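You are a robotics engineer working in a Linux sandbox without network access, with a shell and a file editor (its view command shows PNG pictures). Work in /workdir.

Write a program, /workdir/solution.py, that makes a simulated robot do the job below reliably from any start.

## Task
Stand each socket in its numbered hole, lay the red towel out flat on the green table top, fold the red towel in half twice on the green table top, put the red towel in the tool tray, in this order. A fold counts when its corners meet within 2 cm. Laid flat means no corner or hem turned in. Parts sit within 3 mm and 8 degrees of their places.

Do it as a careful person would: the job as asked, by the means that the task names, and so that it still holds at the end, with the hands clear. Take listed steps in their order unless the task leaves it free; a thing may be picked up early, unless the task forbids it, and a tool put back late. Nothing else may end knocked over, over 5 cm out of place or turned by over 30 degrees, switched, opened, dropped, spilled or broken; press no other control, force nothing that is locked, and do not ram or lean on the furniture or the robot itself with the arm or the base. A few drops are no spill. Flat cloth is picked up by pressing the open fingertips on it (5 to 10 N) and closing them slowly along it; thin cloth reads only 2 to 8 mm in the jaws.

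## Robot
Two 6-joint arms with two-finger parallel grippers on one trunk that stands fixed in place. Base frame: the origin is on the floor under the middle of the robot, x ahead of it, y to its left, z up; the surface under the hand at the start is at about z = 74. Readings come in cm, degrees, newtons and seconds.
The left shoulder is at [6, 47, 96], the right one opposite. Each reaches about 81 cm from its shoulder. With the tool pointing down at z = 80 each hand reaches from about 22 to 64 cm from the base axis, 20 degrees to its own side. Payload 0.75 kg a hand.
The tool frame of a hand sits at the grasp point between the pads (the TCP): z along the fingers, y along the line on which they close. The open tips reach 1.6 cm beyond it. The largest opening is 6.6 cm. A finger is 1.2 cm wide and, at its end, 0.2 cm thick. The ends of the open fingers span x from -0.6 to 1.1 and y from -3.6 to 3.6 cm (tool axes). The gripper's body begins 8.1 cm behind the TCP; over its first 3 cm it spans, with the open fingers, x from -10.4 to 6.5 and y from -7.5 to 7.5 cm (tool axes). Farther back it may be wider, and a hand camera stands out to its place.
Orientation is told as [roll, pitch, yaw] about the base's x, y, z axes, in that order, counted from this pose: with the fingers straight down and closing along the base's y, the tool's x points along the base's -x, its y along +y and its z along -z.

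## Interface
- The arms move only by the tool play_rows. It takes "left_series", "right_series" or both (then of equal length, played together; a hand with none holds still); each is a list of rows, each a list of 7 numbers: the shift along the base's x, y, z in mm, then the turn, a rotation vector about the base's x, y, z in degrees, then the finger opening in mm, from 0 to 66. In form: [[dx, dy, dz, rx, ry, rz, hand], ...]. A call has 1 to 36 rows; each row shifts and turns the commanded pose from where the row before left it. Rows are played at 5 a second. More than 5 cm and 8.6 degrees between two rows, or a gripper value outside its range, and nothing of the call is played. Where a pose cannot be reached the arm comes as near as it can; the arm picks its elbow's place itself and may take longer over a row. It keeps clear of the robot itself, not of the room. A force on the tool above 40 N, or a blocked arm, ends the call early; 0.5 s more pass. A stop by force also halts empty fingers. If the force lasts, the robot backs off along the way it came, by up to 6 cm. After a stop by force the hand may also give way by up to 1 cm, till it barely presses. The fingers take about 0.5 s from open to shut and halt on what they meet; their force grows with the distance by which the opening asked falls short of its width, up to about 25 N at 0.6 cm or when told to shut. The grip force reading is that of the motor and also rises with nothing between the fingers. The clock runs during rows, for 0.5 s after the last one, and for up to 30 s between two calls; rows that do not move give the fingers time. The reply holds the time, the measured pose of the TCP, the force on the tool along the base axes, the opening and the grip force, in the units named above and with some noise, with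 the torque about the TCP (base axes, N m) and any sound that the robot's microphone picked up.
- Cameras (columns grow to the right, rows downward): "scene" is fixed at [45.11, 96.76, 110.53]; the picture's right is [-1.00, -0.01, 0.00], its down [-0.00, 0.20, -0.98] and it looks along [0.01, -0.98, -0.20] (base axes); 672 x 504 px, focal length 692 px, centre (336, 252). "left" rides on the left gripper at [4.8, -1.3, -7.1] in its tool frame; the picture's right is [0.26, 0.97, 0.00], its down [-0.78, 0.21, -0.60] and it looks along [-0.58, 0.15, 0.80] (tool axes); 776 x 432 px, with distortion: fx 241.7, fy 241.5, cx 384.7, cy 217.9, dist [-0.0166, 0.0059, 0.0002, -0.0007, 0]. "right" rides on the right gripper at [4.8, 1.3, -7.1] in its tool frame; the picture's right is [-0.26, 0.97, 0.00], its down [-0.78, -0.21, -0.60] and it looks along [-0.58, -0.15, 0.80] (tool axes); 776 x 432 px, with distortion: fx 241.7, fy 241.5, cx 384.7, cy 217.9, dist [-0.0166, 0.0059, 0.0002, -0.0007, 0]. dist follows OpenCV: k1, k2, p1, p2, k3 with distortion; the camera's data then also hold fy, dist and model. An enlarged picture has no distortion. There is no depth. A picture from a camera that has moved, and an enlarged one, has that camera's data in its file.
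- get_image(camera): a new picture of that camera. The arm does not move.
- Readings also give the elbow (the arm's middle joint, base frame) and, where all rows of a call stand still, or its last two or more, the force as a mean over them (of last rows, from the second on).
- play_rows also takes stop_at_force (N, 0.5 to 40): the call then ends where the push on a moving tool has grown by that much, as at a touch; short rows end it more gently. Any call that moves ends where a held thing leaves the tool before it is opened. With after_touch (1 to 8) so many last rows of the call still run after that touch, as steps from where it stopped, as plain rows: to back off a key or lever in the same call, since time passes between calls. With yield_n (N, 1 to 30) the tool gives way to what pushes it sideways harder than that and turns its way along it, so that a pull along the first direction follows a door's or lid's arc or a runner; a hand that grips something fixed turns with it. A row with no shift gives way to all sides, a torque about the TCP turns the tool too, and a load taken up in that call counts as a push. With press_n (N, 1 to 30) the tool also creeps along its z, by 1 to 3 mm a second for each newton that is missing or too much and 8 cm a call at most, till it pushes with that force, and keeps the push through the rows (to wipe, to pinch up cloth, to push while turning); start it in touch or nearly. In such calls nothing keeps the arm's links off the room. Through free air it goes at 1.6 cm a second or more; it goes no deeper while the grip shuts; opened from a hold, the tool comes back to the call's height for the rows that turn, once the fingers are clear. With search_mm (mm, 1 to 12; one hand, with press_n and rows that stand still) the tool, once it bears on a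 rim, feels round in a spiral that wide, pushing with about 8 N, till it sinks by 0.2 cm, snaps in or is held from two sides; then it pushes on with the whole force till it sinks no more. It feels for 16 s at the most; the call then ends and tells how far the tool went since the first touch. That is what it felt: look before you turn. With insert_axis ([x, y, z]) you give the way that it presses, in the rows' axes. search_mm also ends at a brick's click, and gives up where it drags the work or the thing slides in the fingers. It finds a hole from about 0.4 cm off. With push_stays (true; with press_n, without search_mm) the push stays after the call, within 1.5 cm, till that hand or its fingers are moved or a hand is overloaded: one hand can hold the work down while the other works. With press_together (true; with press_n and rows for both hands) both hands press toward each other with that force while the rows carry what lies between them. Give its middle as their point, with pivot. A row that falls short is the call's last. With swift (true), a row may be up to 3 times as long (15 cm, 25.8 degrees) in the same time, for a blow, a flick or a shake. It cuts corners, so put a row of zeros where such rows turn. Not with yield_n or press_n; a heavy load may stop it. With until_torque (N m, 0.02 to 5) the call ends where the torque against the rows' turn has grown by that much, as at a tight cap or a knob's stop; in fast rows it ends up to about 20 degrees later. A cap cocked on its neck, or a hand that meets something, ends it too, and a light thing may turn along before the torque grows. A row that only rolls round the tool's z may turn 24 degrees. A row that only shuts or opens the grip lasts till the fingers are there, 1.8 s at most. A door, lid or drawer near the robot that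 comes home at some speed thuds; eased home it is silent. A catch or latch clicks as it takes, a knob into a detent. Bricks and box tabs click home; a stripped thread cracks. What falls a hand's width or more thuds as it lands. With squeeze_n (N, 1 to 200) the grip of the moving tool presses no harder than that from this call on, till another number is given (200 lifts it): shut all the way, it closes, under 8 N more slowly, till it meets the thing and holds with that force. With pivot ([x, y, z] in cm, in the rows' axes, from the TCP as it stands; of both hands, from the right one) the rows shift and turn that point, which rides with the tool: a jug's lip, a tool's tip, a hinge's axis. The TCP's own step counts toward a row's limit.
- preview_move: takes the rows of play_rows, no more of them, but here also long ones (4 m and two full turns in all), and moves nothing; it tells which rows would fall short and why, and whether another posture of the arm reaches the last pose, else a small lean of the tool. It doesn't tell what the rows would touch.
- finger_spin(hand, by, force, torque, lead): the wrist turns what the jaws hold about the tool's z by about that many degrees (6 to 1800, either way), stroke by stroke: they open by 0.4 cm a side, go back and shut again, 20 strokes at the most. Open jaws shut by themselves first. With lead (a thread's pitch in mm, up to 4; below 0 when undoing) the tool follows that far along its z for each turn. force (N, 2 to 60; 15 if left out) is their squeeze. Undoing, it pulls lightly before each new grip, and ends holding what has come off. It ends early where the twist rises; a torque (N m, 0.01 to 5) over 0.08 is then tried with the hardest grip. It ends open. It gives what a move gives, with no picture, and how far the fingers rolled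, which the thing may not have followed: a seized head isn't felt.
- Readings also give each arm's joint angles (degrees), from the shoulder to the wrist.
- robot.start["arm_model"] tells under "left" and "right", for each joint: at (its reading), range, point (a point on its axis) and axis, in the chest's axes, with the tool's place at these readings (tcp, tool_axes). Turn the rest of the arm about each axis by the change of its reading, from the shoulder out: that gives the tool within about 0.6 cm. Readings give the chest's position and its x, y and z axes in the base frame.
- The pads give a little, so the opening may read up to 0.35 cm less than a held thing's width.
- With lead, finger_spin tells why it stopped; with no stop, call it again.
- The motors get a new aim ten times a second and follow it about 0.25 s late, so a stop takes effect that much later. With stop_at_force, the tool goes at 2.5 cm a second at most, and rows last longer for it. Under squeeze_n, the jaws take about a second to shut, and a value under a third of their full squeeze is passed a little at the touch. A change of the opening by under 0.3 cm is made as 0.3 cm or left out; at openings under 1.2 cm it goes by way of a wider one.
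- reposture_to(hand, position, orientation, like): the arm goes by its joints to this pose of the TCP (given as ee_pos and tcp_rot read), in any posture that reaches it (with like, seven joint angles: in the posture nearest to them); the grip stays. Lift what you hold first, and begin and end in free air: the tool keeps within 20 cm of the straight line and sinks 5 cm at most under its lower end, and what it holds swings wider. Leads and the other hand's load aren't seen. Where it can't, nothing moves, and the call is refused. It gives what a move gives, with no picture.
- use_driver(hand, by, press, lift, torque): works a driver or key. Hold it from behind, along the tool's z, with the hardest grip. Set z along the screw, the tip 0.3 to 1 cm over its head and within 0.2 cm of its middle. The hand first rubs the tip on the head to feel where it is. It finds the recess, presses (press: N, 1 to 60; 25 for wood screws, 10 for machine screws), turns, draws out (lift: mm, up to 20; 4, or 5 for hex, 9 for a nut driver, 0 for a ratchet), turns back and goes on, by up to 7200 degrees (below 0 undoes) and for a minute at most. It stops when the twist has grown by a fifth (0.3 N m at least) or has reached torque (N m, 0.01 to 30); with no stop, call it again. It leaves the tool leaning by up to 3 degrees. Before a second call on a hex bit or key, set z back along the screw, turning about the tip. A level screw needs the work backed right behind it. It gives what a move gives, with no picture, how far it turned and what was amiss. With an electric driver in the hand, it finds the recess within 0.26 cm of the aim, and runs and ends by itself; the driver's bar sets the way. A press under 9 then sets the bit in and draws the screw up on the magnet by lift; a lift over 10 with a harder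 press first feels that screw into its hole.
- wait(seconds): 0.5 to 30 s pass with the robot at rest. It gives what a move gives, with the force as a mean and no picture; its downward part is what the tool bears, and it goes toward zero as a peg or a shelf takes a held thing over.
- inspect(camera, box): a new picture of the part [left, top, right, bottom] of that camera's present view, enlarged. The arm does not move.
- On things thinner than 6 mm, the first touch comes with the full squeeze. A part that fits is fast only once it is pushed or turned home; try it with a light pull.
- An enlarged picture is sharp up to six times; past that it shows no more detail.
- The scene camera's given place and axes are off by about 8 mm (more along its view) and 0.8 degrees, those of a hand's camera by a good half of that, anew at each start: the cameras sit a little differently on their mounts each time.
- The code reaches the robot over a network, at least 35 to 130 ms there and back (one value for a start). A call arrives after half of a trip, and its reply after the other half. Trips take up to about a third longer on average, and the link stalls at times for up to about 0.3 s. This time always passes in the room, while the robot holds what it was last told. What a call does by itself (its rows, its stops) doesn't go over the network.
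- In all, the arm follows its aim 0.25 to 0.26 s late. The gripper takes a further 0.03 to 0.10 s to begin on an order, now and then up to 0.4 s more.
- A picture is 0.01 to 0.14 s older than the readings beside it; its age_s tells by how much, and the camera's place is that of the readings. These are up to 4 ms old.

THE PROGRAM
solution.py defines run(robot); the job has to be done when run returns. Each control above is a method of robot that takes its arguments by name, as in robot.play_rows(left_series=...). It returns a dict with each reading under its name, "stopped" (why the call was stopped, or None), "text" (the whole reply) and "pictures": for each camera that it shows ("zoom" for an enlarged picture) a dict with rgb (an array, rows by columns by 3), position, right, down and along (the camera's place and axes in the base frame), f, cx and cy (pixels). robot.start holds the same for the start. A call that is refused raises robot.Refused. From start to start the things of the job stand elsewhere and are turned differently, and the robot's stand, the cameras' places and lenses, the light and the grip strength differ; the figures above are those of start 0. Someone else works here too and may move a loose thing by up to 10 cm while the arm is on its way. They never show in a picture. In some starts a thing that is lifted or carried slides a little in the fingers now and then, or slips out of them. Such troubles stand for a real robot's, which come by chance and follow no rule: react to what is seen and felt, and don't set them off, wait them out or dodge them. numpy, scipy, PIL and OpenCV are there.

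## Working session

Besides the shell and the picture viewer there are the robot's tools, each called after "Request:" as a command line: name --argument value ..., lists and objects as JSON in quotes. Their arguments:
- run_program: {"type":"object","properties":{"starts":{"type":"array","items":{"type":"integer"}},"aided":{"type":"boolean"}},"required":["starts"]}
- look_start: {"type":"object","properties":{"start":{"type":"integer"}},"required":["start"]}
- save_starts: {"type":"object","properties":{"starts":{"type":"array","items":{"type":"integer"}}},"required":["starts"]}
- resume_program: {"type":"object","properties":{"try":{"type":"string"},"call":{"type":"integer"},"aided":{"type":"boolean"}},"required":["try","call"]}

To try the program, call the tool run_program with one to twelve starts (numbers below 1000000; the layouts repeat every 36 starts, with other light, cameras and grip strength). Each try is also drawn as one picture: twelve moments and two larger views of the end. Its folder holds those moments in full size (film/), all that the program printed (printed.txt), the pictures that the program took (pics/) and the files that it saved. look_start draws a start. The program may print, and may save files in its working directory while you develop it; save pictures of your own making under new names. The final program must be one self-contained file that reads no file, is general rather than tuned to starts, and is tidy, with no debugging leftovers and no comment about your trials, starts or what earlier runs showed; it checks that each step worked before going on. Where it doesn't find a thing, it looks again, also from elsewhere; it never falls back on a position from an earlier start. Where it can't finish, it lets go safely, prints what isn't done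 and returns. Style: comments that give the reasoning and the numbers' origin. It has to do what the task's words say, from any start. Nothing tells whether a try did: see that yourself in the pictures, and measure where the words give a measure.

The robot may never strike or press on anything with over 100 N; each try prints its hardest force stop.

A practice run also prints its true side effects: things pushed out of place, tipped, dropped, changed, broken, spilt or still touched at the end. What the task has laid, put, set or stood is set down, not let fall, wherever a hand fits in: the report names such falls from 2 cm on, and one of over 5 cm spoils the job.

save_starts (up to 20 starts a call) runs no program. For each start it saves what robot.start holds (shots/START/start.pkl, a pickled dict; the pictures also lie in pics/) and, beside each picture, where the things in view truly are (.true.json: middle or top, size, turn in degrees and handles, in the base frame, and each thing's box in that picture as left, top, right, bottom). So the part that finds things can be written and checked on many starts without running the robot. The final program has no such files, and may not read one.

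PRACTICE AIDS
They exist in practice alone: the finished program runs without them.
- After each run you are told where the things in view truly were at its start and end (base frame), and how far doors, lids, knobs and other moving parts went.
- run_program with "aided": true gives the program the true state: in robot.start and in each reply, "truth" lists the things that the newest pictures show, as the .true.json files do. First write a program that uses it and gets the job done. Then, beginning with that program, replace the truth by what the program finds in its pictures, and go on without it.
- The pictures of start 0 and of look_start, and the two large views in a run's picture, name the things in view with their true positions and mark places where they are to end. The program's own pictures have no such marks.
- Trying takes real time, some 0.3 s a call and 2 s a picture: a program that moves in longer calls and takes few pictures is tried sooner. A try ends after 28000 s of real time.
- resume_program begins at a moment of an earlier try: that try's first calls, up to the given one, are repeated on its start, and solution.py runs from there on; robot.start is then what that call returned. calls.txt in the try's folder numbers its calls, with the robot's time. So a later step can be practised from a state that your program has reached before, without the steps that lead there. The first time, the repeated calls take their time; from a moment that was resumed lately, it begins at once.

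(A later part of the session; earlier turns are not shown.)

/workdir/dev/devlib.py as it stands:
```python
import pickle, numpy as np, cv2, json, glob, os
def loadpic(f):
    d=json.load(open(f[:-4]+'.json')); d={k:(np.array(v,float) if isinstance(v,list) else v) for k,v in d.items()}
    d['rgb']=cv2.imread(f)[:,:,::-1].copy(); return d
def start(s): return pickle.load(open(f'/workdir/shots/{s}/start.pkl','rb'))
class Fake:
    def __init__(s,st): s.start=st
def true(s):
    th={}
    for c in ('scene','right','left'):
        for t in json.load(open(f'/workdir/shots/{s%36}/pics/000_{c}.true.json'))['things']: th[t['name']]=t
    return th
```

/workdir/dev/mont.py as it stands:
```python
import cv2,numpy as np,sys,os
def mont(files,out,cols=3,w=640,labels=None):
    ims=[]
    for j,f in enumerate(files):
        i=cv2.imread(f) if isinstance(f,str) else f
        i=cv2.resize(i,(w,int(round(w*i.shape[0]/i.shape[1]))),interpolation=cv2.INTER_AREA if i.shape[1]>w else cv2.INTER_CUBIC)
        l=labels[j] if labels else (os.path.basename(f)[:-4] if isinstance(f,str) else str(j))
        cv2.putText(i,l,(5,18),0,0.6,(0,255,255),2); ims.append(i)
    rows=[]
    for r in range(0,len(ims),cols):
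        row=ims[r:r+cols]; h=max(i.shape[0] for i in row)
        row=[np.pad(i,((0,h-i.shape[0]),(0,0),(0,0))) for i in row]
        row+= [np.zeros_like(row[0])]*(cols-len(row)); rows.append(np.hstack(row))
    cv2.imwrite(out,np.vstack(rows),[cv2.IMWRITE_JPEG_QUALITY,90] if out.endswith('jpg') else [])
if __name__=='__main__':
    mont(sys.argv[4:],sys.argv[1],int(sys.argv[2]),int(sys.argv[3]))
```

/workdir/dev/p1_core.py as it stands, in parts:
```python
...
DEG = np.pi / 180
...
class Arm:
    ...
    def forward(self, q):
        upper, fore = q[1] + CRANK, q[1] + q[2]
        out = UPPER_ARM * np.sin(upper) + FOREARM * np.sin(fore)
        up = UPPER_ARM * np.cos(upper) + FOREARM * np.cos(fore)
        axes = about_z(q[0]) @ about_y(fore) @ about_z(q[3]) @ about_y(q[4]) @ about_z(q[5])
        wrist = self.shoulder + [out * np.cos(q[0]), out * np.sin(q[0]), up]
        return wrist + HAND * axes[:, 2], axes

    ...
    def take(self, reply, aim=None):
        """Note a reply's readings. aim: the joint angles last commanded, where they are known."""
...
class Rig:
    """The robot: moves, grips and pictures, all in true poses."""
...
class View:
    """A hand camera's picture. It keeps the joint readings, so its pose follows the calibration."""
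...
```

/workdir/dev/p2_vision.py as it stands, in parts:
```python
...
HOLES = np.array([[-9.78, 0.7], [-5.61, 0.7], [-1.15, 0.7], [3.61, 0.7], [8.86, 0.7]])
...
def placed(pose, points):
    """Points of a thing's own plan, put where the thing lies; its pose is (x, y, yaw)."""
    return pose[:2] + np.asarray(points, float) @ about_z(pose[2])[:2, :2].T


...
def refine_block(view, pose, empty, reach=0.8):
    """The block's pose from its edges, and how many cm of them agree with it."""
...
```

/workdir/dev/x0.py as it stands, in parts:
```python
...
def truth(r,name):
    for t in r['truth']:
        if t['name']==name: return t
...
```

Request:
run_program --starts '[1,2,5,9,10,27,28,4]' --aided true

```text
start 1: the program ran to its end; ended at 173 s after 137 calls; force stops 0; side effects: none; picture: runs/007_start1/film.png
truly, at the start (base frame, cm): socket block middle [65.6, -42.7, 75.3], turned -29.0 degrees; thirteen millimetre socket middle [44.3, -53.4, 76.3], turned -86.0 degrees; seventeen millimetre socket middle [32.9, -38.6, 76.3], turned -86.0 degrees; nineteen millimetre socket middle [38.8, -46.2, 76.3], turned -86.0 degrees; twenty-two millimetre socket middle [33.8, -54.0, 76.3], turned -86.0 degrees; twenty-seven millimetre socket middle [43.4, -38.4, 76.3], turned -86.0 degrees; red towel middle [47.9, -16.1, 75.8], its own corners [[44.8, -13.4, 74.1], [38.8, -23.4, 77.6], [44.0, -22.3, 75.7], [63.0, -10.2, 74.1]], 29% lying open; green table top top [60.0, 7.7, 74.0], turned 90.0 degrees; tray top [38.9, -46.7, 74.4], turned -86.0 degrees; tool tray middle [38.9, -46.7, 75.1], turned -86.0 degrees
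truly, at the end (base frame, cm): socket block middle [65.4, -42.3, 75.3], turned -32.0 degrees; thirteen millimetre socket middle [57.6, -36.6, 76.9], turned 34.0 degrees; seventeen millimetre socket middle [61.1, -38.7, 76.9], turned -17.0 degrees; nineteen millimetre socket middle [64.9, -41.0, 76.9], turned -20.0 degrees; twenty-two millimetre socket middle [68.9, -43.6, 76.9], turned 7.0 degrees; twenty-seven millimetre socket middle [73.4, -46.3, 76.9], turned -48.0 degrees; red towel middle [47.9, -16.1, 75.8], its own corners [[44.8, -13.4, 74.1], [38.8, -23.4, 77.6], [44.0, -22.3, 75.7], [63.0, -10.2, 74.1]], 29% lying open; green table top top [60.0, 7.7, 74.0], turned 90.0 degrees; tray top [38.9, -46.7, 74.4], turned -86.0 degrees; tool tray middle [38.9, -46.7, 75.1], turned -86.0 degrees; folded blue t-shirt middle [45.9, 60.3, 76.9], turned -89.0 degrees; folded blue t-shirt middle [47.6, 60.8, 74.9], turned -91.0 degrees
calls 137 t 172.8 wall 366

start 2: the program ran to its end; ended at 54 s after 40 calls; force stops 0; side effects: none; picture: runs/007_start2/film.png
truly, at the start (base frame, cm): socket block middle [64.3, -48.0, 75.3], turned -59.0 degrees; thirteen millimetre socket middle [46.8, -55.2, 76.3], turned -90.0 degrees; seventeen millimetre socket middle [36.4, -39.6, 76.3], turned -90.0 degrees; nineteen millimetre socket middle [41.8, -47.7, 76.3], turned -90.0 degrees; twenty-two millimetre socket middle [36.3, -55.1, 76.3], turned -90.0 degrees; twenty-seven millimetre socket middle [46.9, -40.2, 76.3], turned -90.0 degrees; red towel middle [49.4, -16.1, 75.6], its own corners [[45.2, -17.6, 74.1], [44.3, -26.8, 77.6], [50.2, -27.5, 74.1], [59.7, -5.2, 74.1]], 29% lying open; green table top top [60.0, 7.7, 74.0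], turned 90.0 degrees; tray top [41.8, -48.2, 74.4], turned -90.0 degrees; tool tray middle [41.8, -48.2, 75.1], turned -90.0 degrees
truly, at the end (base frame, cm): socket block middle [63.9, -47.9, 75.3], turned -60.0 degrees; thirteen millimetre socket middle [46.8, -55.2, 76.3], turned -90.0 degrees; seventeen millimetre socket middle [36.4, -39.6, 76.3], turned -90.0 degrees; nineteen millimetre socket middle [41.8, -47.7, 76.3], turned -90.0 degrees; twenty-two millimetre socket middle [36.3, -55.1, 76.3], turned -90.0 degrees; twenty-seven millimetre socket middle [69.1, -55.2, 76.9], turned -57.0 degrees; red towel middle [49.4, -16.1, 75.6], its own corners [[45.2, -17.6, 74.1], [44.3, -26.8, 77.6], [50.2, -27.5, 74.1], [59.7, -5.2, 74.1]], 29% lying open; green table top top [60.0, 7.7, 74.0], turned 90.0 degrees; tray top [41.8, -48.2, 74.4], turned -90.0 degrees; tool tray middle [41.8, -48.2, 75.1], turned -90.0 degrees; folded blue t-shirt middle [45.9, 60.3, 76.9], turned -89.0 degrees; folded blue t-shirt middle [47.6, 60.8, 74.9], turned -91.0 degrees
Traceback (most recent call last):
  File "solution.py", line 680, in run
    try: job(Recorder(robot))
         ~~~^^^^^^^^^^^^^^^^^
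  File "solution.py", line 740, in job
    h = max(options, key=lambda h: min(R.margin((at_height(s, 78), hand_axes(h, tilt))), 12 * DEG) - 0.05 * abs(h - heading))
ValueError: max() iterable argument is empty

calls 40 t 54.3 wall 113

start 5: the program ran to its end; ended at 199 s after 141 calls; force stops 0; side effects: none; picture: runs/007_start5/film.png
truly, at the start (base frame, cm): socket block middle [71.2, -38.2, 75.3], turned 97.0 degrees; thirteen millimetre socket middle [44.8, -54.8, 76.3], turned -95.0 degrees; seventeen millimetre socket middle [35.8, -38.4, 76.3], turned -95.0 degrees; nineteen millimetre socket middle [40.5, -46.8, 76.3], turned -95.0 degrees; twenty-two millimetre socket middle [34.4, -53.8, 76.3], turned -95.0 degrees; twenty-seven millimetre socket middle [46.2, -39.8, 76.3], turned -95.0 degrees; red towel middle [45.0, -16.9, 75.7], its own corners [[41.6, -14.8, 74.1], [36.0, -25.2, 77.6], [47.6, -31.8, 74.1], [57.1, -9.3, 74.1]], 33% lying open; green table top top [60.0, 7.7, 74.0], turned 90.0 degrees; tray top [40.5, -47.3, 74.4], turned -95.0 degrees; tool tray middle [40.5, -47.3, 75.1], turned -95.0 degrees
truly, at the end (base frame, cm): socket block middle [71.5, -38.8, 75.3], turned 92.0 degrees; thirteen millimetre socket middle [71.3, -48.5, 76.9], turned -16.0 degrees; seventeen millimetre socket middle [71.1, -44.4, 76.9], turned -43.0 degrees; nineteen millimetre socket middle [72.5, -40.2, 78.5], turned -42.0 degrees; twenty-two millimetre socket middle [70.0, -35.4, 77.7], turned -14.0 degrees; twenty-seven millimetre socket middle [70.5, -30.0, 76.9], turned -145.0 degrees; red towel middle [45.0, -16.9, 75.7], its own corners [[41.6, -14.8, 74.1], [36.0, -25.2, 77.6], [47.6, -31.8, 74.1],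 [57.1, -9.3, 74.1]], 33% lying open; green table top top [60.0, 7.7, 74.0], turned 90.0 degrees; tray top [40.5, -47.3, 74.4], turned -95.0 degrees; tool tray middle [40.5, -47.3, 75.1], turned -95.0 degrees; folded blue t-shirt middle [45.9, 60.3, 76.9], turned -89.0 degrees; folded blue t-shirt middle [47.6, 60.8, 74.9], turned -91.0 degrees
calls 141 t 199.1 wall 439

start 9: the program ran to its end; ended at 59 s after 44 calls; force stops 0; side effects: none; picture: runs/007_start9/film.png
truly, at the start (base frame, cm): socket block middle [66.2, -45.8, 75.3], turned 101.0 degrees; thirteen millimetre socket middle [46.7, -55.4, 76.3], turned -89.0 degrees; seventeen millimetre socket middle [36.0, -40.1, 76.3], turned -89.0 degrees; nineteen millimetre socket middle [41.6, -48.0, 76.3], turned -89.0 degrees; twenty-two millimetre socket middle [36.2, -55.6, 76.3], turned -89.0 degrees; twenty-seven millimetre socket middle [46.5, -40.4, 76.3], turned -89.0 degrees; red towel middle [43.6, -18.0, 75.7], its own corners [[38.8, -16.4, 74.1], [37.6, -28.6, 76.8], [48.3, -28.0, 74.1], [48.2, -4.9, 74.1]], 29% lying open; green table top top [60.0, 7.7, 74.0], turned 90.0 degrees; tray top [41.6, -48.5, 74.4], turned -89.0 degrees; tool tray middle [41.6, -48.5, 75.1], turned -89.0 degrees
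truly, at the end (base frame, cm): socket block middle [66.8, -45.6, 75.3], turned 99.0 degrees; thirteen millimetre socket middle [46.7, -55.4, 76.3], turned -89.0 degrees; seventeen millimetre socket middle [36.0, -40.1, 76.3], turned -89.0 degrees; nineteen millimetre socket middle [41.6, -48.0, 76.3], turned -89.0 degrees; twenty-two millimetre socket middle [36.2, -55.6, 76.3], turned -89.0 degrees; twenty-seven millimetre socket middle [64.2, -37.1, 77.7], turned -40.0 degrees; red towel middle [43.6, -18.0, 75.7], its own corners [[38.8, -16.4, 74.1], [37.6, -28.6, 76.8], [48.3, -28.0, 74.1], [48.2, -4.9, 74.1]], 29% lying open; green table top top [60.0, 7.7, 74.0], turned 90.0 degrees; tray top [41.6, -48.5, 74.4], turned -89.0 degrees; tool tray middle [41.6, -48.5, 75.1], turned -89.0 degrees; folded blue t-shirt middle [45.9, 60.3, 76.9], turned -89.0 degrees; folded blue t-shirt middle [47.6, 60.8, 74.9], turned -91.0 degrees
Traceback (most recent call last):
  File "solution.py", line 680, in run
    try: job(Recorder(robot))
         ~~~^^^^^^^^^^^^^^^^^
  File "solution.py", line 740, in job
    h = max(options, key=lambda h: min(R.margin((at_height(s, 78), hand_axes(h, tilt))), 12 * DEG) - 0.05 * abs(h - heading))
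ValueError: max() iterable argument is empty

calls 44 t 59.1 wall 123

start 10: the program ran to its end; ended at 96 s after 70 calls; force stops 0; side effects: none; picture: runs/007_start10/film.png
truly, at the start (base frame, cm): socket block middle [60.7, -48.3, 75.3], turned 83.0 degrees; thirteen millimetre socket middle [45.2, -54.5, 76.3], turned -86.0 degrees; seventeen millimetre socket middle [33.5, -39.8, 76.3], turned -86.0 degrees; nineteen millimetre socket middle [39.6, -47.4, 76.3], turned -86.0 degrees; twenty-two millimetre socket middle [34.7, -55.2, 76.3], turned -86.0 degrees; twenty-seven millimetre socket middle [44.1, -39.5, 76.3], turned -86.0 degrees; red towel middle [49.5, -15.2, 75.6], its own corners [[45.2, -15.3, 74.1], [44.5, -27.1, 77.7], [51.0, -25.3, 74.1], [59.6, -4.9, 74.1]], 29% lying open; green table top top [60.0, 7.7, 74.0], turned 90.0 degrees; tray top [39.7, -47.9, 74.4], turned -86.0 degrees; tool tray middle [39.7, -47.9, 75.1], turned -86.0 degrees
truly, at the end (base frame, cm): socket block middle [61.3, -48.3, 75.3], turned 84.0 degrees; thirteen millimetre socket middle [45.2, -54.5, 76.3], turned -86.0 degrees; seventeen millimetre socket middle [33.5, -39.8, 76.3], turned -86.0 degrees; nineteen millimetre socket middle [60.2, -49.3, 77.6], turned -48.0 degrees; twenty-two millimetre socket middle [34.7, -55.2, 76.3], turned -86.0 degrees; twenty-seven millimetre socket middle [61.7, -39.4, 76.9], turned -45.0 degrees; red towel middle [49.5, -15.2, 75.6], its own corners [[45.2, -15.3, 74.1], [44.5, -27.1, 77.7], [51.0, -25.3, 74.1], [59.6, -4.9, 74.1]], 29% lying open; green table top top [60.0, 7.7, 74.0], turned 90.0 degrees; tray top [39.7, -47.9, 74.4], turned -86.0 degrees; tool tray middle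 [39.7, -47.9, 75.1], turned -86.0 degrees; folded blue t-shirt middle [45.9, 60.3, 76.9], turned -89.0 degrees; folded blue t-shirt middle [47.6, 60.8, 74.9], turned -91.0 degrees
Traceback (most recent call last):
  File "solution.py", line 680, in run
    try: job(Recorder(robot))
         ~~~^^^^^^^^^^^^^^^^^
  File "solution.py", line 740, in job
    h = max(options, key=lambda h: min(R.margin((at_height(s, 78), hand_axes(h, tilt))), 12 * DEG) - 0.05 * abs(h - heading))
ValueError: max() iterable argument is empty

calls 70 t 96.2 wall 180

start 27: the program ran to its end; ended at 63 s after 44 calls; force stops 0; side effects: none; picture: runs/007_start27/film.png
truly, at the start (base frame, cm): socket block middle [70.3, -41.6, 75.3], turned 78.0 degrees; thirteen millimetre socket middle [43.8, -54.6, 76.3], turned -90.0 degrees; seventeen millimetre socket middle [33.2, -39.1, 76.3], turned -90.0 degrees; nineteen millimetre socket middle [38.8, -47.1, 76.3], turned -90.0 degrees; twenty-two millimetre socket middle [33.3, -54.6, 76.3], turned -90.0 degrees; twenty-seven millimetre socket middle [43.7, -39.6, 76.3], turned -90.0 degrees; red towel middle [54.9, -19.5, 75.8], its own corners [[50.6, -15.1, 74.1], [46.2, -27.5, 77.7], [49.6, -23.8, 77.8], [67.3, -15.3, 74.1]], 27% lying open; green table top top [60.0, 7.7, 74.0], turned 90.0 degrees; tray top [38.8, -47.6, 74.4], turned -90.0 degrees; tool tray middle [38.8, -47.6, 75.1], turned -90.0 degrees
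truly, at the end (base frame, cm): socket block middle [70.6, -41.5, 75.3], turned 77.0 degrees; thirteen millimetre socket middle [43.8, -54.6, 76.3], turned -90.0 degrees; seventeen millimetre socket middle [33.2, -39.1, 76.3], turned -90.0 degrees; nineteen millimetre socket middle [38.8, -47.1, 76.3], turned -90.0 degrees; twenty-two millimetre socket middle [33.3, -54.6, 76.3], turned -90.0 degrees; twenty-seven millimetre socket middle [72.0, -32.7, 76.9], turned -151.0 degrees; red towel middle [54.9, -19.5, 75.8], its own corners [[50.6, -15.1, 74.1], [46.2, -27.5, 77.7], [49.6, -23.8, 77.8], [67.3, -15.3, 74.1]], 27% lying open; green table top top [60.0, 7.7, 74.0], turned 90.0 degrees; tray top [38.8, -47.6, 74.4], turned -90.0 degrees; tool tray middle [38.8, -47.6, 75.1], turned -90.0 degrees; folded blue t-shirt middle [45.9, 60.3, 76.9], turned -89.0 degrees; folded blue t-shirt middle [47.6, 60.8, 74.9], turned -91.0 degrees
Traceback (most recent call last):
  File "solution.py", line 680, in run
    try: job(Recorder(robot))
         ~~~^^^^^^^^^^^^^^^^^
  File "solution.py", line 740, in job
    h = max(options, key=lambda h: min(R.margin((at_height(s, 78), hand_axes(h, tilt))), 12 * DEG) - 0.05 * abs(h - heading))
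ValueError: max() iterable argument is empty

calls 44 t 63.2 wall 132

start 28: the program ran to its end; ended at 56 s after 43 calls; force stops 0; side effects: none; picture: runs/007_start28/film.png
truly, at the start (base frame, cm): socket block middle [69.0, -44.9, 75.3], turned 76.0 degrees; thirteen millimetre socket middle [49.2, -55.0, 76.3], turned -90.0 degrees; seventeen millimetre socket middle [38.7, -39.5, 76.3], turned -90.0 degrees; nineteen millimetre socket middle [44.2, -47.5, 76.3], turned -90.0 degrees; twenty-two millimetre socket middle [38.7, -55.0, 76.3], turned -90.0 degrees; twenty-seven millimetre socket middle [49.2, -40.0, 76.3], turned -90.0 degrees; red towel middle [46.9, -19.3, 75.6], its own corners [[43.1, -15.7, 74.1], [37.1, -27.1, 77.6], [41.8, -25.7, 75.9], [61.9, -15.6, 74.1]], 30% lying open; green table top top [60.0, 7.7, 74.0], turned 90.0 degrees; tray top [44.2, -48.0, 74.4], turned -90.0 degrees; tool tray middle [44.2, -48.0, 75.1], turned -90.0 degrees
truly, at the end (base frame, cm): socket block middle [68.9, -44.9, 75.3], turned 77.0 degrees; thirteen millimetre socket middle [49.2, -55.0, 76.3], turned -90.0 degrees; seventeen millimetre socket middle [38.7, -39.5, 76.3], turned -90.0 degrees; nineteen millimetre socket middle [44.2, -47.5, 76.3], turned -90.0 degrees; twenty-two millimetre socket middle [38.7, -55.0, 76.3], turned -90.0 degrees; twenty-seven millimetre socket middle [70.3, -36.1, 76.9], turned -130.0 degrees; red towel middle [46.9, -19.3, 75.6], its own corners [[43.1, -15.7, 74.1], [37.1, -27.1, 77.6], [41.8, -25.7, 75.9], [61.9, -15.6, 74.1]], 30% lying open; green table top top [60.0, 7.7, 74.0], turned 90.0 degrees; tray top [44.2, -48.0, 74.4], turned -90.0 degrees; tool tray middle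 [44.2, -48.0, 75.1], turned -90.0 degrees; folded blue t-shirt middle [45.9, 60.3, 76.9], turned -89.0 degrees; folded blue t-shirt middle [47.6, 60.8, 74.9], turned -91.0 degrees
Traceback (most recent call last):
  File "solution.py", line 680, in run
    try: job(Recorder(robot))
         ~~~^^^^^^^^^^^^^^^^^
  File "solution.py", line 740, in job
    h = max(options, key=lambda h: min(R.margin((at_height(s, 78), hand_axes(h, tilt))), 12 * DEG) - 0.05 * abs(h - heading))
ValueError: max() iterable argument is empty

calls 43 t 55.5 wall 116

start 4: the program ran to its end; ended at 218 s after 141 calls; force stops 0; side effects: none; picture: runs/007_start4/film.png
truly, at the start (base frame, cm): socket block middle [73.0, -40.4, 75.3], turned -86.0 degrees; thirteen millimetre socket middle [44.8, -53.2, 76.3], turned -89.0 degrees; seventeen millimetre socket middle [34.0, -37.9, 76.3], turned -89.0 degrees; nineteen millimetre socket middle [39.6, -45.8, 76.3], turned -89.0 degrees; twenty-two millimetre socket middle [34.3, -53.4, 76.3], turned -89.0 degrees; twenty-seven millimetre socket middle [44.5, -38.2, 76.3], turned -89.0 degrees; red towel middle [50.0, -18.5, 75.8], its own corners [[46.1, -19.2, 74.1], [46.7, -30.9, 77.6], [51.9, -28.3, 74.7], [57.9, -5.7, 74.1]], 28% lying open; green table top top [60.0, 7.7, 74.0], turned 90.0 degrees; tray top [39.6, -46.3, 74.4], turned -89.0 degrees; tool tray middle [39.6, -46.3, 75.1], turned -89.0 degrees
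truly, at the end (base frame, cm): socket block middle [73.2, -40.6, 75.3], turned -86.0 degrees; thirteen millimetre socket middle [72.3, -31.1, 77.6], turned -80.0 degrees; seventeen millimetre socket middle [73.5, -35.0, 76.9], turned -48.0 degrees; nineteen millimetre socket middle [73.1, -39.5, 77.6], turned -118.0 degrees; twenty-two millimetre socket middle [74.2, -44.1, 76.9], turned -14.0 degrees; twenty-seven millimetre socket middle [74.6, -49.4, 76.9], turned -56.0 degrees; red towel middle [50.0, -18.5, 75.8], its own corners [[46.1, -19.2, 74.1], [46.7, -30.9, 77.6], [51.9, -28.3, 74.7], [57.9, -5.7, 74.1]], 28% lying open; green table top top [60.0, 7.7, 74.0], turned 90.0 degrees; tray top [39.6, -46.3, 74.4], turned -89.0 degrees; tool tray middle [39.6, -46.3, 75.1], turned -89.0 degrees; folded blue t-shirt middle [45.9, 60.3, 76.9], turned -89.0 degrees; folded blue t-shirt middle [47.6, 60.8, 74.9], turned -91.0 degrees
calls 141 t 217.7 wall 466
```

```bash
cd /workdir/runs; cut -c1-190 007_start4/notes.txt | grep -v -e margins -e miss | head -75
```

```text
[c18 t27 w46] cal 0.54 39
[c18 t27 w46] [-0.08  0.35 -0.54  3.57  2.73 -1.55] [ 0.38  0.02 -0.1 ] [ 0.22  0.38 -0.05]
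[c18 t27 w46] [-0.87 -0.24 -0.04  4.9  -1.26 -1.9 ] [ 0.3   0.15 -0.62] [ 0.34 -0.11 -0.06]
[c18 t27 w48] block [ 73.89 -43.89] 275.18 35.90 0.48
[c18 t27 w48] block [ 73.36 -39.37] 275.00 70.74 0.57
[c18 t27 w48] block [ 73.28 -39.32] 274.61 32.13 0.27
[c18 t27 w50] tray [ 40.18 -45.84   1.62] sockets [ 45.24 -52.51   2.03] [ 34.3  -37.29   2.32] [ 40.02 -45.14   2.48] [ 34.73 -52.77   2.94] [ 44.8  -37.54   3.52] [2, 2, 2, 2, 2]
[c19 t34 w54] socket 4 tilt 30.00 h -30.00 R 68.82 margin 12.16
[c21 t37 w59] close look [array([ 45.01, -37.45,   3.61])] was [ 44.8  -37.54]
[c23 t40 w62] arrive [-0.02 -0.04 -0.03]
[c23 t40 w62] settled [-0.02 -0.04 -0.03] [-0.2  -0.16 -0.22]
[c25 t42 w67] opening 3.65 32.70 [ 0.08 -0.04 -0.02]
[c28 t47 w78] opening 3.65
[c29 t47 w80] block [ 73.48 -39.36   4.8 ] 44.18
[c30 t48 w82] arrive [-0.22 -0.05 -1.03]
[c33 t50 w88] settled [-0.03 -0.01 -0.47] [-0.07  0.23 -0.08]
[c35 t52 w93] pushed [ 0.1  -0.05  0.79] [ 1.7 -0.3 -0.1]
[c37 t71 w138] 1, 0.05, -0.03]
right_opening: 3.6
right_gripper_force: 32.3
right_joint angles: [-0.2, 63.6, 0.0, 43.6, -5.5, 41.1, 3.5]
right_elbow: [35.48, -47.09, 104.0]
right joints allow a turn about the tool's z of: [170.0, -180.0]
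the right tool went since the first touch: [0.12, -0.18, -0.18]
chest position: [0.01, 0.01, 96.01]
chest axes: [[1.0, 0.0, 0.0002], [0.0, 1.0, -0.0001], [-0.0002, 0.0001, 1.0]]
[c37 t71 w138] searched [ 0.5  -0.27 -1.67] [14.1 -0.8  8.4]
[c38 t72 w142] bottom [ 0.42 -0.3  -1.65] [-9.   0.  13.5]
[c42 t75 w150] socket 0 tilt 35.00 h -50.00 R 69.52 margin 13.62
[c44 t78 w155] close look [array([ 45.43, -52.57,   2.08])] was [ 45.24 -52.51]
[c46 t82 w159] arrive [-0.25 -0.1  -0.17]
[c49 t85 w162] settled [-0.02  0.15 -0.02] [0.35 0.2  0.27]
[c51 t86 w166] opening 2.04 33.20 [-0.06  0.11 -0.02]
[c54 t91 w177] opening 2.04
[c55 t91 w178] block [ 73.45 -39.8    4.83] 50.98
[c56 t92 w180] arrive [ 0.11  0.   -0.41]
[c59 t95 w186] settled [-0.01 -0.03  0.04] [-0.1   0.09 -0.25]
[c61 t97 w190] pushed [0.13 0.11 1.17] [2.  0.4 0.9]
[c63 t109 w218] STOPPED stopped in row 3 (right hand): it sank and bears again, or is held from two sides; the commanded pose is now the measured one
[c63 t109 w218] .8]
right_elbow: [34.01, -39.41, 105.82]
right joints allow a turn about the tool's z of: [170.0, -170.0]
the right tool went since the first touch: [0.12, 0.2, -0.67]
chest position: [-0.0, -0.0, 96.01]
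chest axes: [[1.0, 0.0, 0.0002], [0.0, 1.0, 0.0], [-0.0002, 0.0, 1.0]]
stopped in row 3 (right hand): it sank and bears again, or is held from two sides; the commanded pose is now the measured one
[c63 t109 w218] searched [ 0.45  0.31 -0.84] [-4.2 -1.6  3.1]
[c64 t111 w223] bottom [ 0.94  0.45 -0.83] [-13.5  -4.7  13.2]
[c68 t114 w231] socket 2 tilt 30.00 h 50.00 R 68.51 margin 12.48
[c70 t118 w237] close look [array([ 40.23, -45.06,   2.65])] was [ 40.02 -45.14]
[c72 t121 w241] arrive [-0.45  0.11 -0.22]
[c73 t122 w242] settled [-0.04 -0.   -0.09] [-0.36  0.05  0.2 ]
[c75 t124 w246] opening 2.62 32.50 [ 0.01 -0.02 -0.07]
[c78 t128 w256] opening 2.62
[c79 t128 w257] block [ 74.32 -39.19   4.77] 42.86
[c80 t130 w260] arrive [-0.19  0.06 -1.4 ]
[c83 t134 w268] settled [-0.18 -0.11 -0.32] [-0.13  0.74  0.32]
[c85 t136 w273] pushed [ 0.11 -0.15  0.94] [3.9 0.4 3. ]
[c87 t154 w320] 2, -0.11, 0.02]
right_opening: 2.59
right_gripper_force: 32.9
right_joint angles: [8.3, 63.4, 0.0, 40.8, -5.5, 44.3, 1.7]
right_elbow: [35.21, -42.81, 104.1]
right joints allow a turn about the tool's z of: [170.0, -170.0]
the right tool went since the first touch: [0.04, -0.04, -0.04]
chest position: [-0.0, 0.01, 96.01]
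chest axes: [[1.0, 0.0, 0.0002], [0.0, 1.0, -0.0001], [-0.0002, 0.0001, 1.0]]
[c87 t154 w320] searched [ 0.34 -0.16 -0.1 ] [11.8  1.1 10.2]
[c88 t156 w325] bottom [ 0.68 -0.15 -0.11] [-17.   -2.2  19. ]
[c92 t159 w335] socket 3 tilt 35.00 h -70.00 R 69.33 margin 21.56
[c94 t163 w342] close look [array([ 34.95, -52.77,   2.95])] was [ 34.73 -52.77]
[c96 t166 w346] arrive [-0.2  -0.06 -0.19]
[c98 t168 w348] settled [-0.09 -0.04  0.02] [-0.08 -0.15 -0.21]
[c100 t169 w352] opening 2.93 33.60 [-0.23 -0.03  0.04]
[c103 t174 w364] opening 2.90
```

```bash
cd /workdir/runs/007_start4/pics; ls *right.png | tr '\n' ' '; python3 - <<'E'
import cv2,sys
sys.path.insert(0,'/workdir/dev')
from mont import mont
n=[24,26,29,34,36,39, 50,52,55,60,62,65, 74,76,79,84,86,89]
import glob
ims=[cv2.imread('%03d_right.png'%(i))[20:320,230:530] for i in n]
mont(ims,'/workdir/v/m1.jpg',6,330,labels=[str(i) for i in n])
E
```

```text
000_right.png 003_right.png 007_right.png 011_right.png 014_right.png 018_right.png 021_right.png 026_right.png 030_right.png 032_right.png 036_right.png 041_right.png 044_right.png 048_right.png 051_right.png 054_right.png 061_right.png 063_right.png 067_right.png 072_right.png 075_right.png 079_right.png 082_right.png 085_right.png 089_right.png 091_right.png 095_right.png 101_right.png 103_right.png 107_right.png 110_right.png 113_right.png 118_right.png 120_right.png 124_right.png 129_right.png 131_right.png 135_right.png 138_right.png 140_right.png 147_right.png 149_right.png 153_right.png 158_right.png 161_right.png 164_right.png [ WARN:0@0.012] global loadsave.cpp:275 findDecoder imread_('024_right.png'): can't open/read file: check file path/integrity
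Traceback (most recent call last):
  File "<stdin>", line 6, in <module>
TypeError: 'NoneType' object is not subscriptable
```

View /workdir/v/m1.jpg

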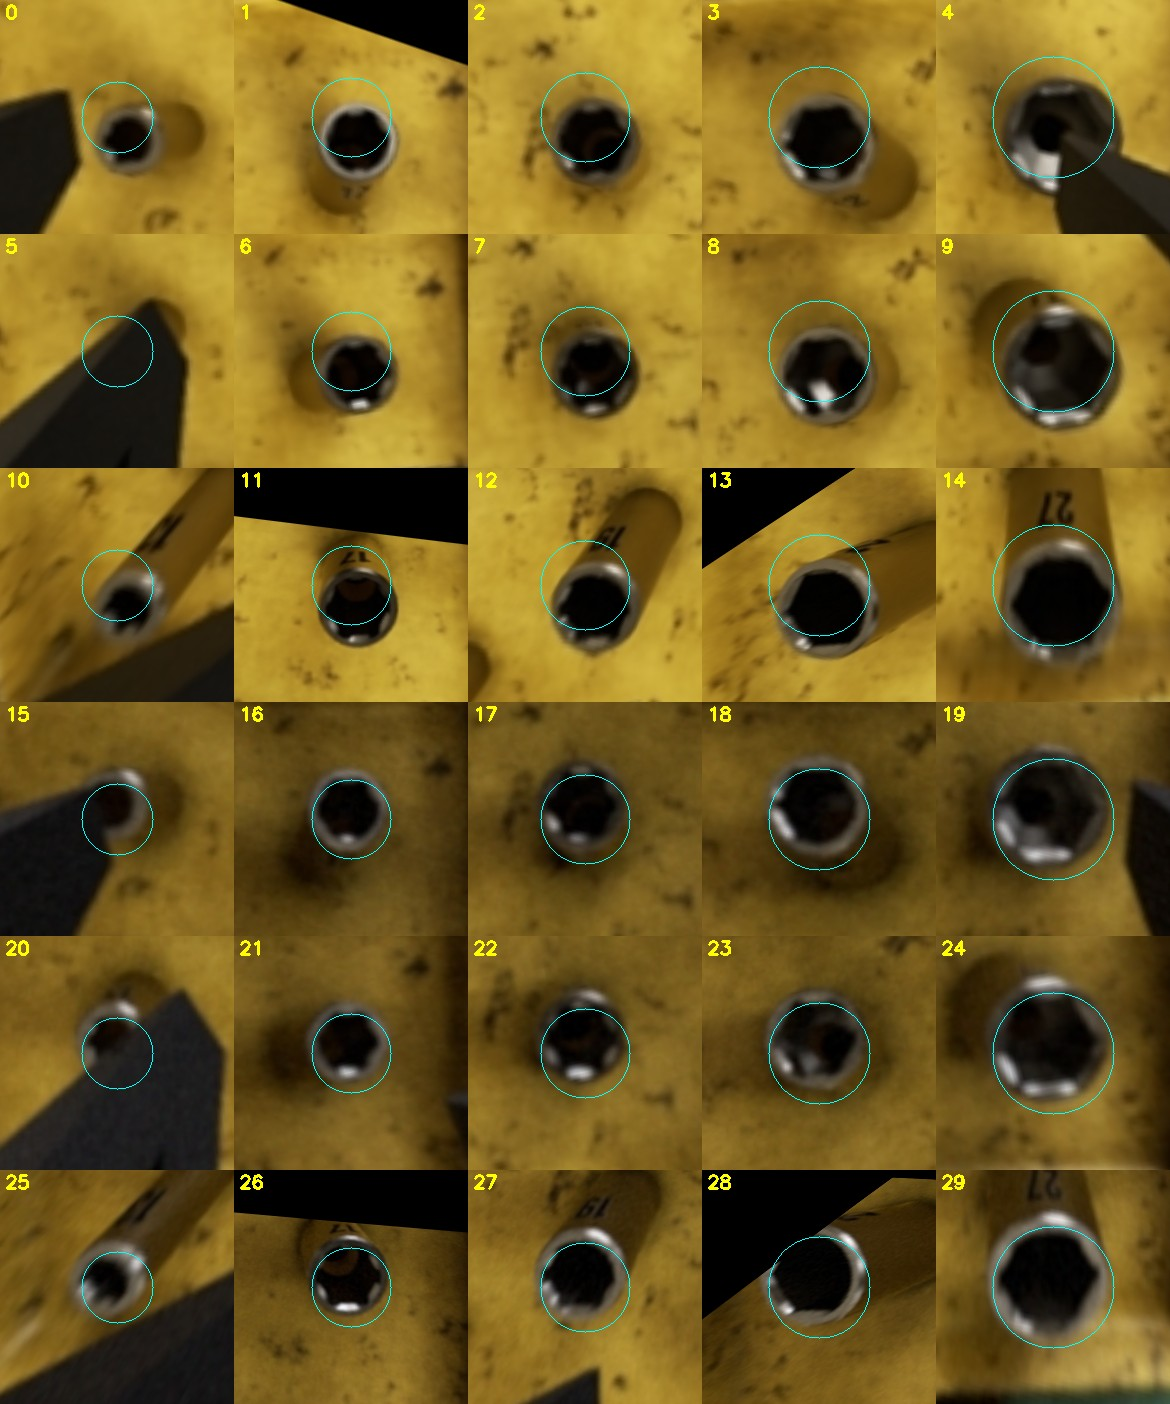

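```bash
cd /workdir/dev; cat >> devlib.py <<'E'
class Run:
    """Views of a recorded run, keyed by my call number."""
    def __init__(s,name,core=None):
        import p1_core as C
        d='/workdir/runs/'+name; s.d=d
        s.log=pickle.load(open(d+'/log.pkl','rb')); s.state={k:v for k,v in pickle.load(open(d+'/state.pkl','rb')).items()}
        st=s.log[0][2]
        if 'arm_model' not in st or len(st.get('pictures',{}))<3: st=pickle.loads([v for k,v in s.state.items() if k[1]=='start'][0])
        s.rig=C.Rig(Fake(st)); s.V={}; s.truth={}; s.pose={}; T={t['name']:t for t in st.get('truth',[])}
        fs=sorted((f for f in glob.glob(d+'/pics/*.png') if '/000_' not in f),key=lambda f:int(os.path.basename(f).split('_')[0]))
        n=sum(1 for x in s.log[1:] if x[0] in('get_image','inspect')); fs=fs[len(fs)-n:]; s.files={}
        for c,(n,a,r) in enumerate(s.log):
            if c==0: continue
            T=dict(T); T.update({t['name']:t for t in r.get('truth',[])}); s.truth[c]=T
            if n in('get_image','inspect'):
                f=fs[len(s.files)]; s.files[c]=f
                if a['camera']!='scene': s.V[c]=C.View(loadpic(f),getattr(s.rig,a['camera']))
            elif 'left_ee_pos' in r:
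                for arm in s.rig.arms: arm.take(r)
        s.errors()
    def get(s,tag,upto=1e9):
        k=[k for k in s.state if k[1]==tag and k[0]<=upto]
        return pickle.loads(s.state[max(k)]) if k else None
    def errors(s,upto=1e9):
        e=s.get('errors',upto)
        if e is not None:
            for a,x in zip(s.rig.arms,e): a.errors=x
E
python3 - <<'E'
from devlib import *
from mont import mont
r=Run('007_start4'); n=[24,26,29,34,36,39, 50,52,55,60,62,65, 74,76,79,84,86,89]
mont([r.V[i].rgb[20:320,230:530,::-1] for i in n],'/workdir/v/m1.jpg',6,330,labels=[str(i) for i in n])
E
head -30 ../runs/007_start4/calls.txt | cut -c1-150 | tail -8
```

```text
23 40.5 s play_rows
24 40.6 s get_image
25 41.9 s play_rows
26 42.0 s get_image
27 43.5 s play_rows
28 46.6 s play_rows
29 46.8 s get_image
30 47.7 s play_rows
```

View /workdir/v/m1.jpg

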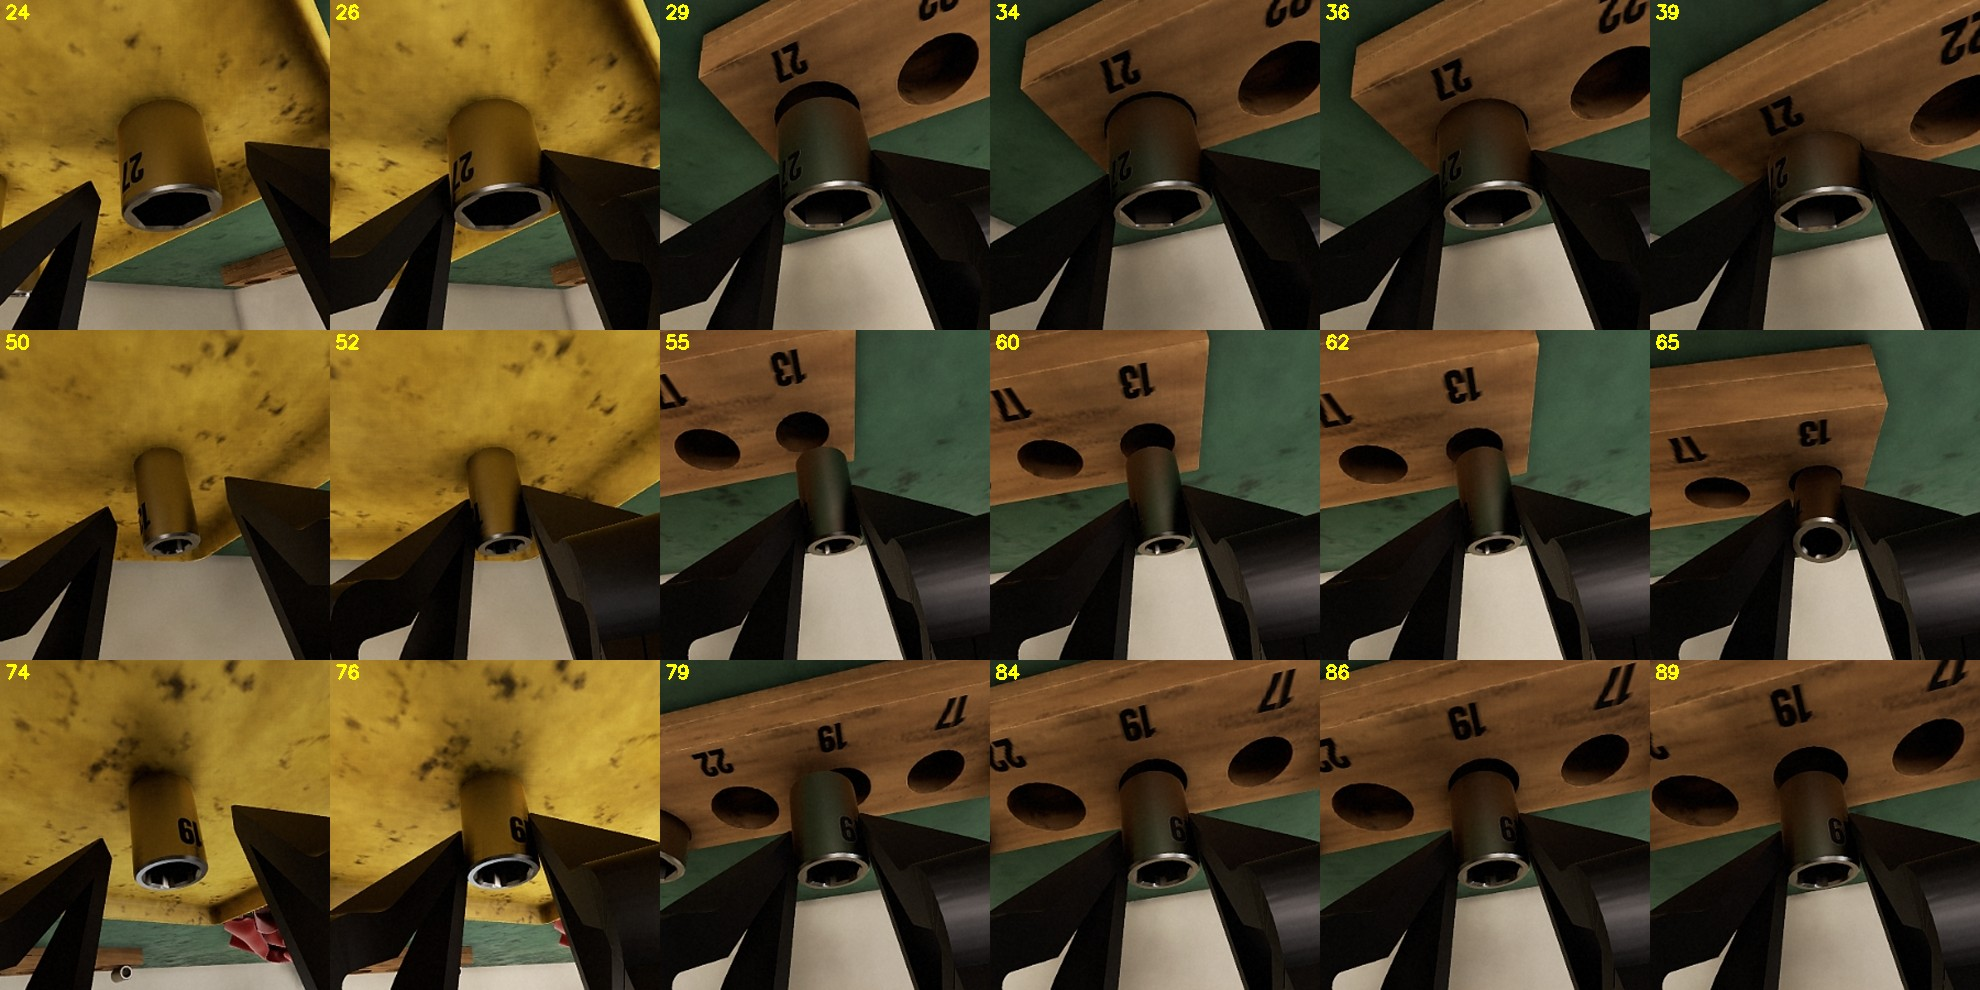

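```bash
cd /workdir/dev; cat > t_ins.py <<'E'
from devlib import *
from p2_vision import *
np.set_printoptions(precision=2,suppress=True,linewidth=200)
N=['thirteen','seventeen','nineteen','twenty-two','twenty-seven']
import re
for name in ('007_start4','007_start5','007_start1'):
    r=Run(name); txt=open(r.d+'/notes.txt').read(); R=r.rig.right
    for blk in txt.split('] socket ')[1:]:
        i=int(blk[0]); cs=[int(x) for x in re.findall(r'\[c(\d+) [^\]]*\] settled',blk)]
        out=[]
        for c in (cs[0]+1,cs[0]+3,cs[0]+6,cs[1]+1):
            v=r.V[c]; p,a=R.forward(v.read+R.errors[:6]); T=r.truth[c]; s=np.array(T[N[i]+' millimetre socket']['centre'])
            out.append(a.T@(s-p))
            if c==cs[0]+1: d0=s-p; a0=a
        b=T['socket block']; bp=np.r_[b['centre'][:2],b['yaw']*DEG]; h=placed(bp,HOLES[i])
        fit=refine_block(v,bp+[.3,.5,0],[i])[0]
        print(name,i,blk[2:20],'in hand',*out,'true off',s[:2]-h,'z %.1f'%(s[2]-1.9),'model z %.2f'%(p+a@a0.T@(d0*[1,1,0]+[0,0,0])+[0,0,76.3-1.9-(r.V[cs[0]+1].arm.forward(r.V[cs[0]+1].read+R.errors[:6])[0][2])])[2], 'tilt',T[N[i]+' millimetre socket'].get('tilt'))
E
python3 t_ins.py
```

```text
007_start4 4 tilt 30.00 h -30.0 in hand [ 0.68 -0.95  1.71] [ 0.71 -0.98  1.69] [ 1.1  -1.12  1.66] [ 1.08 -1.08  1.66] true off [ 0.08 -0.01] z 76.5 model z 76.67 tilt 0
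007_start4 0 tilt 35.00 h -50.0 in hand [ 0.48 -1.08  1.85] [ 0.48 -1.03  1.85] [ 0.95 -0.94  1.37] [ 0.91 -0.91  1.34] true off [0.23 0.  ] z 77.3 model z 77.13 tilt 1
007_start4 2 tilt 30.00 h 50.00 in hand [1.32 0.08 1.28] [1.35 0.13 1.31] [ 1.06 -0.99  1.53] [ 1.01 -1.03  1.42] true off [ 0.16 -0.19] z 77.0 model z 76.97 tilt 0
007_start4 3 tilt 35.00 h -70.0 in hand [ 0.32 -0.83  1.99] [ 0.3  -1.02  2.04] [ 1.17 -1.08  1.7 ] [ 1.12 -1.04  1.67] true off [ 0.25 -0.15] z 76.6 model z 76.80 tilt 0
007_start4 1 tilt 30.00 h -30.0 in hand [ 0.52 -0.89  1.88] [ 0.6  -0.92  1.89] [ 1.04 -1.02  1.71] [ 0.98 -0.96  1.7 ] true off [ 0.09 -0.04] z 77.0 model z 77.07 tilt 1
007_start5 4 tilt 20.00 h 60.00 in hand [ 0.64 -0.1   1.84] [ 0.64 -0.05  1.84] [ 0.71 -0.2   1.88] [ 0.71 -0.22  1.9 ] true off [ 0.47 -0.11] z 77.4 model z 77.48 tilt 1
007_start5 0 tilt 20.00 h -90.0 in hand [ 0.51 -0.08  2.04] [ 0.55 -0.18  2.11] [ 0.96 -0.24  2.11] [ 0.96 -0.24  2.07] true off [-0.06  0.2 ] z 76.8 model z 76.98 tilt 5
007_start5 2 tilt 20.00 h -60.0 in hand [ 0.46 -0.09  1.98] [ 0.38 -0.24  2.  ] [ 0.62 -0.19  1.98] [ 0.63 -0.25  1.99] true off [0.3  0.11] z 76.8 model z 76.87 tilt 0
007_start5 3 tilt 20.00 h -80.0 in hand [ 0.5  -0.12  1.95] [ 0.49 -0.16  1.97] [ 0.86 -0.21  1.95] [ 0.82 -0.27  1.98] true off [ 0.51 -0.34] z 77.2 model z 77.35 tilt 1
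007_start5 1 tilt 20.00 h -50.0 in hand [ 0.43 -0.12  1.96] [ 0.5  -0.24  1.95] [ 0.78 -0.23  2.07] [ 0.77 -0.19  2.09] true off [ 0.11 -0.16] z 76.8 model z 77.04 tilt 1
007_start1 4 tilt 25.00 h -40.0 in hand [0.28 0.25 2.03] [0.4  0.17 2.03] [0.4  0.17 2.16] [0.39 0.19 2.22] true off [0.31 0.08] z 76.6 model z 76.82 tilt 0
007_start1 0 tilt 15.00 h -90.0 in hand [0.22 0.35 2.1 ] [0.14 0.38 2.14] [-0.08  0.1   2.11] [-0.08  0.09  2.15] true off [0.51 0.05] z 77.3 model z 77.27 tilt 0
007_start1 2 tilt 15.00 h -60.0 in hand [0.12 0.35 2.19] [-0.03  0.31  2.14] [-0.05  0.16  2.23] [-0.03  0.12  2.16] true off [-0.1  0.1] z 76.5 model z 76.43 tilt 2
007_start1 3 tilt 15.00 h -90.0 in hand [0.36 0.32 1.99] [0.34 0.37 1.92] [0.11 0.18 2.03] [0.19 0.16 2.08] true off [0.07 0.02] z 76.7 model z 76.75 tilt 0
007_start1 1 tilt 15.00 h -60.0 in hand [-0.01  0.35  2.1 ] [0.07 0.22 2.06] [-0.03  0.13  2.11] [-0.05  0.11  2.15] true off [0.09 0.03] z 76.8 model z 76.84 tilt 0
```

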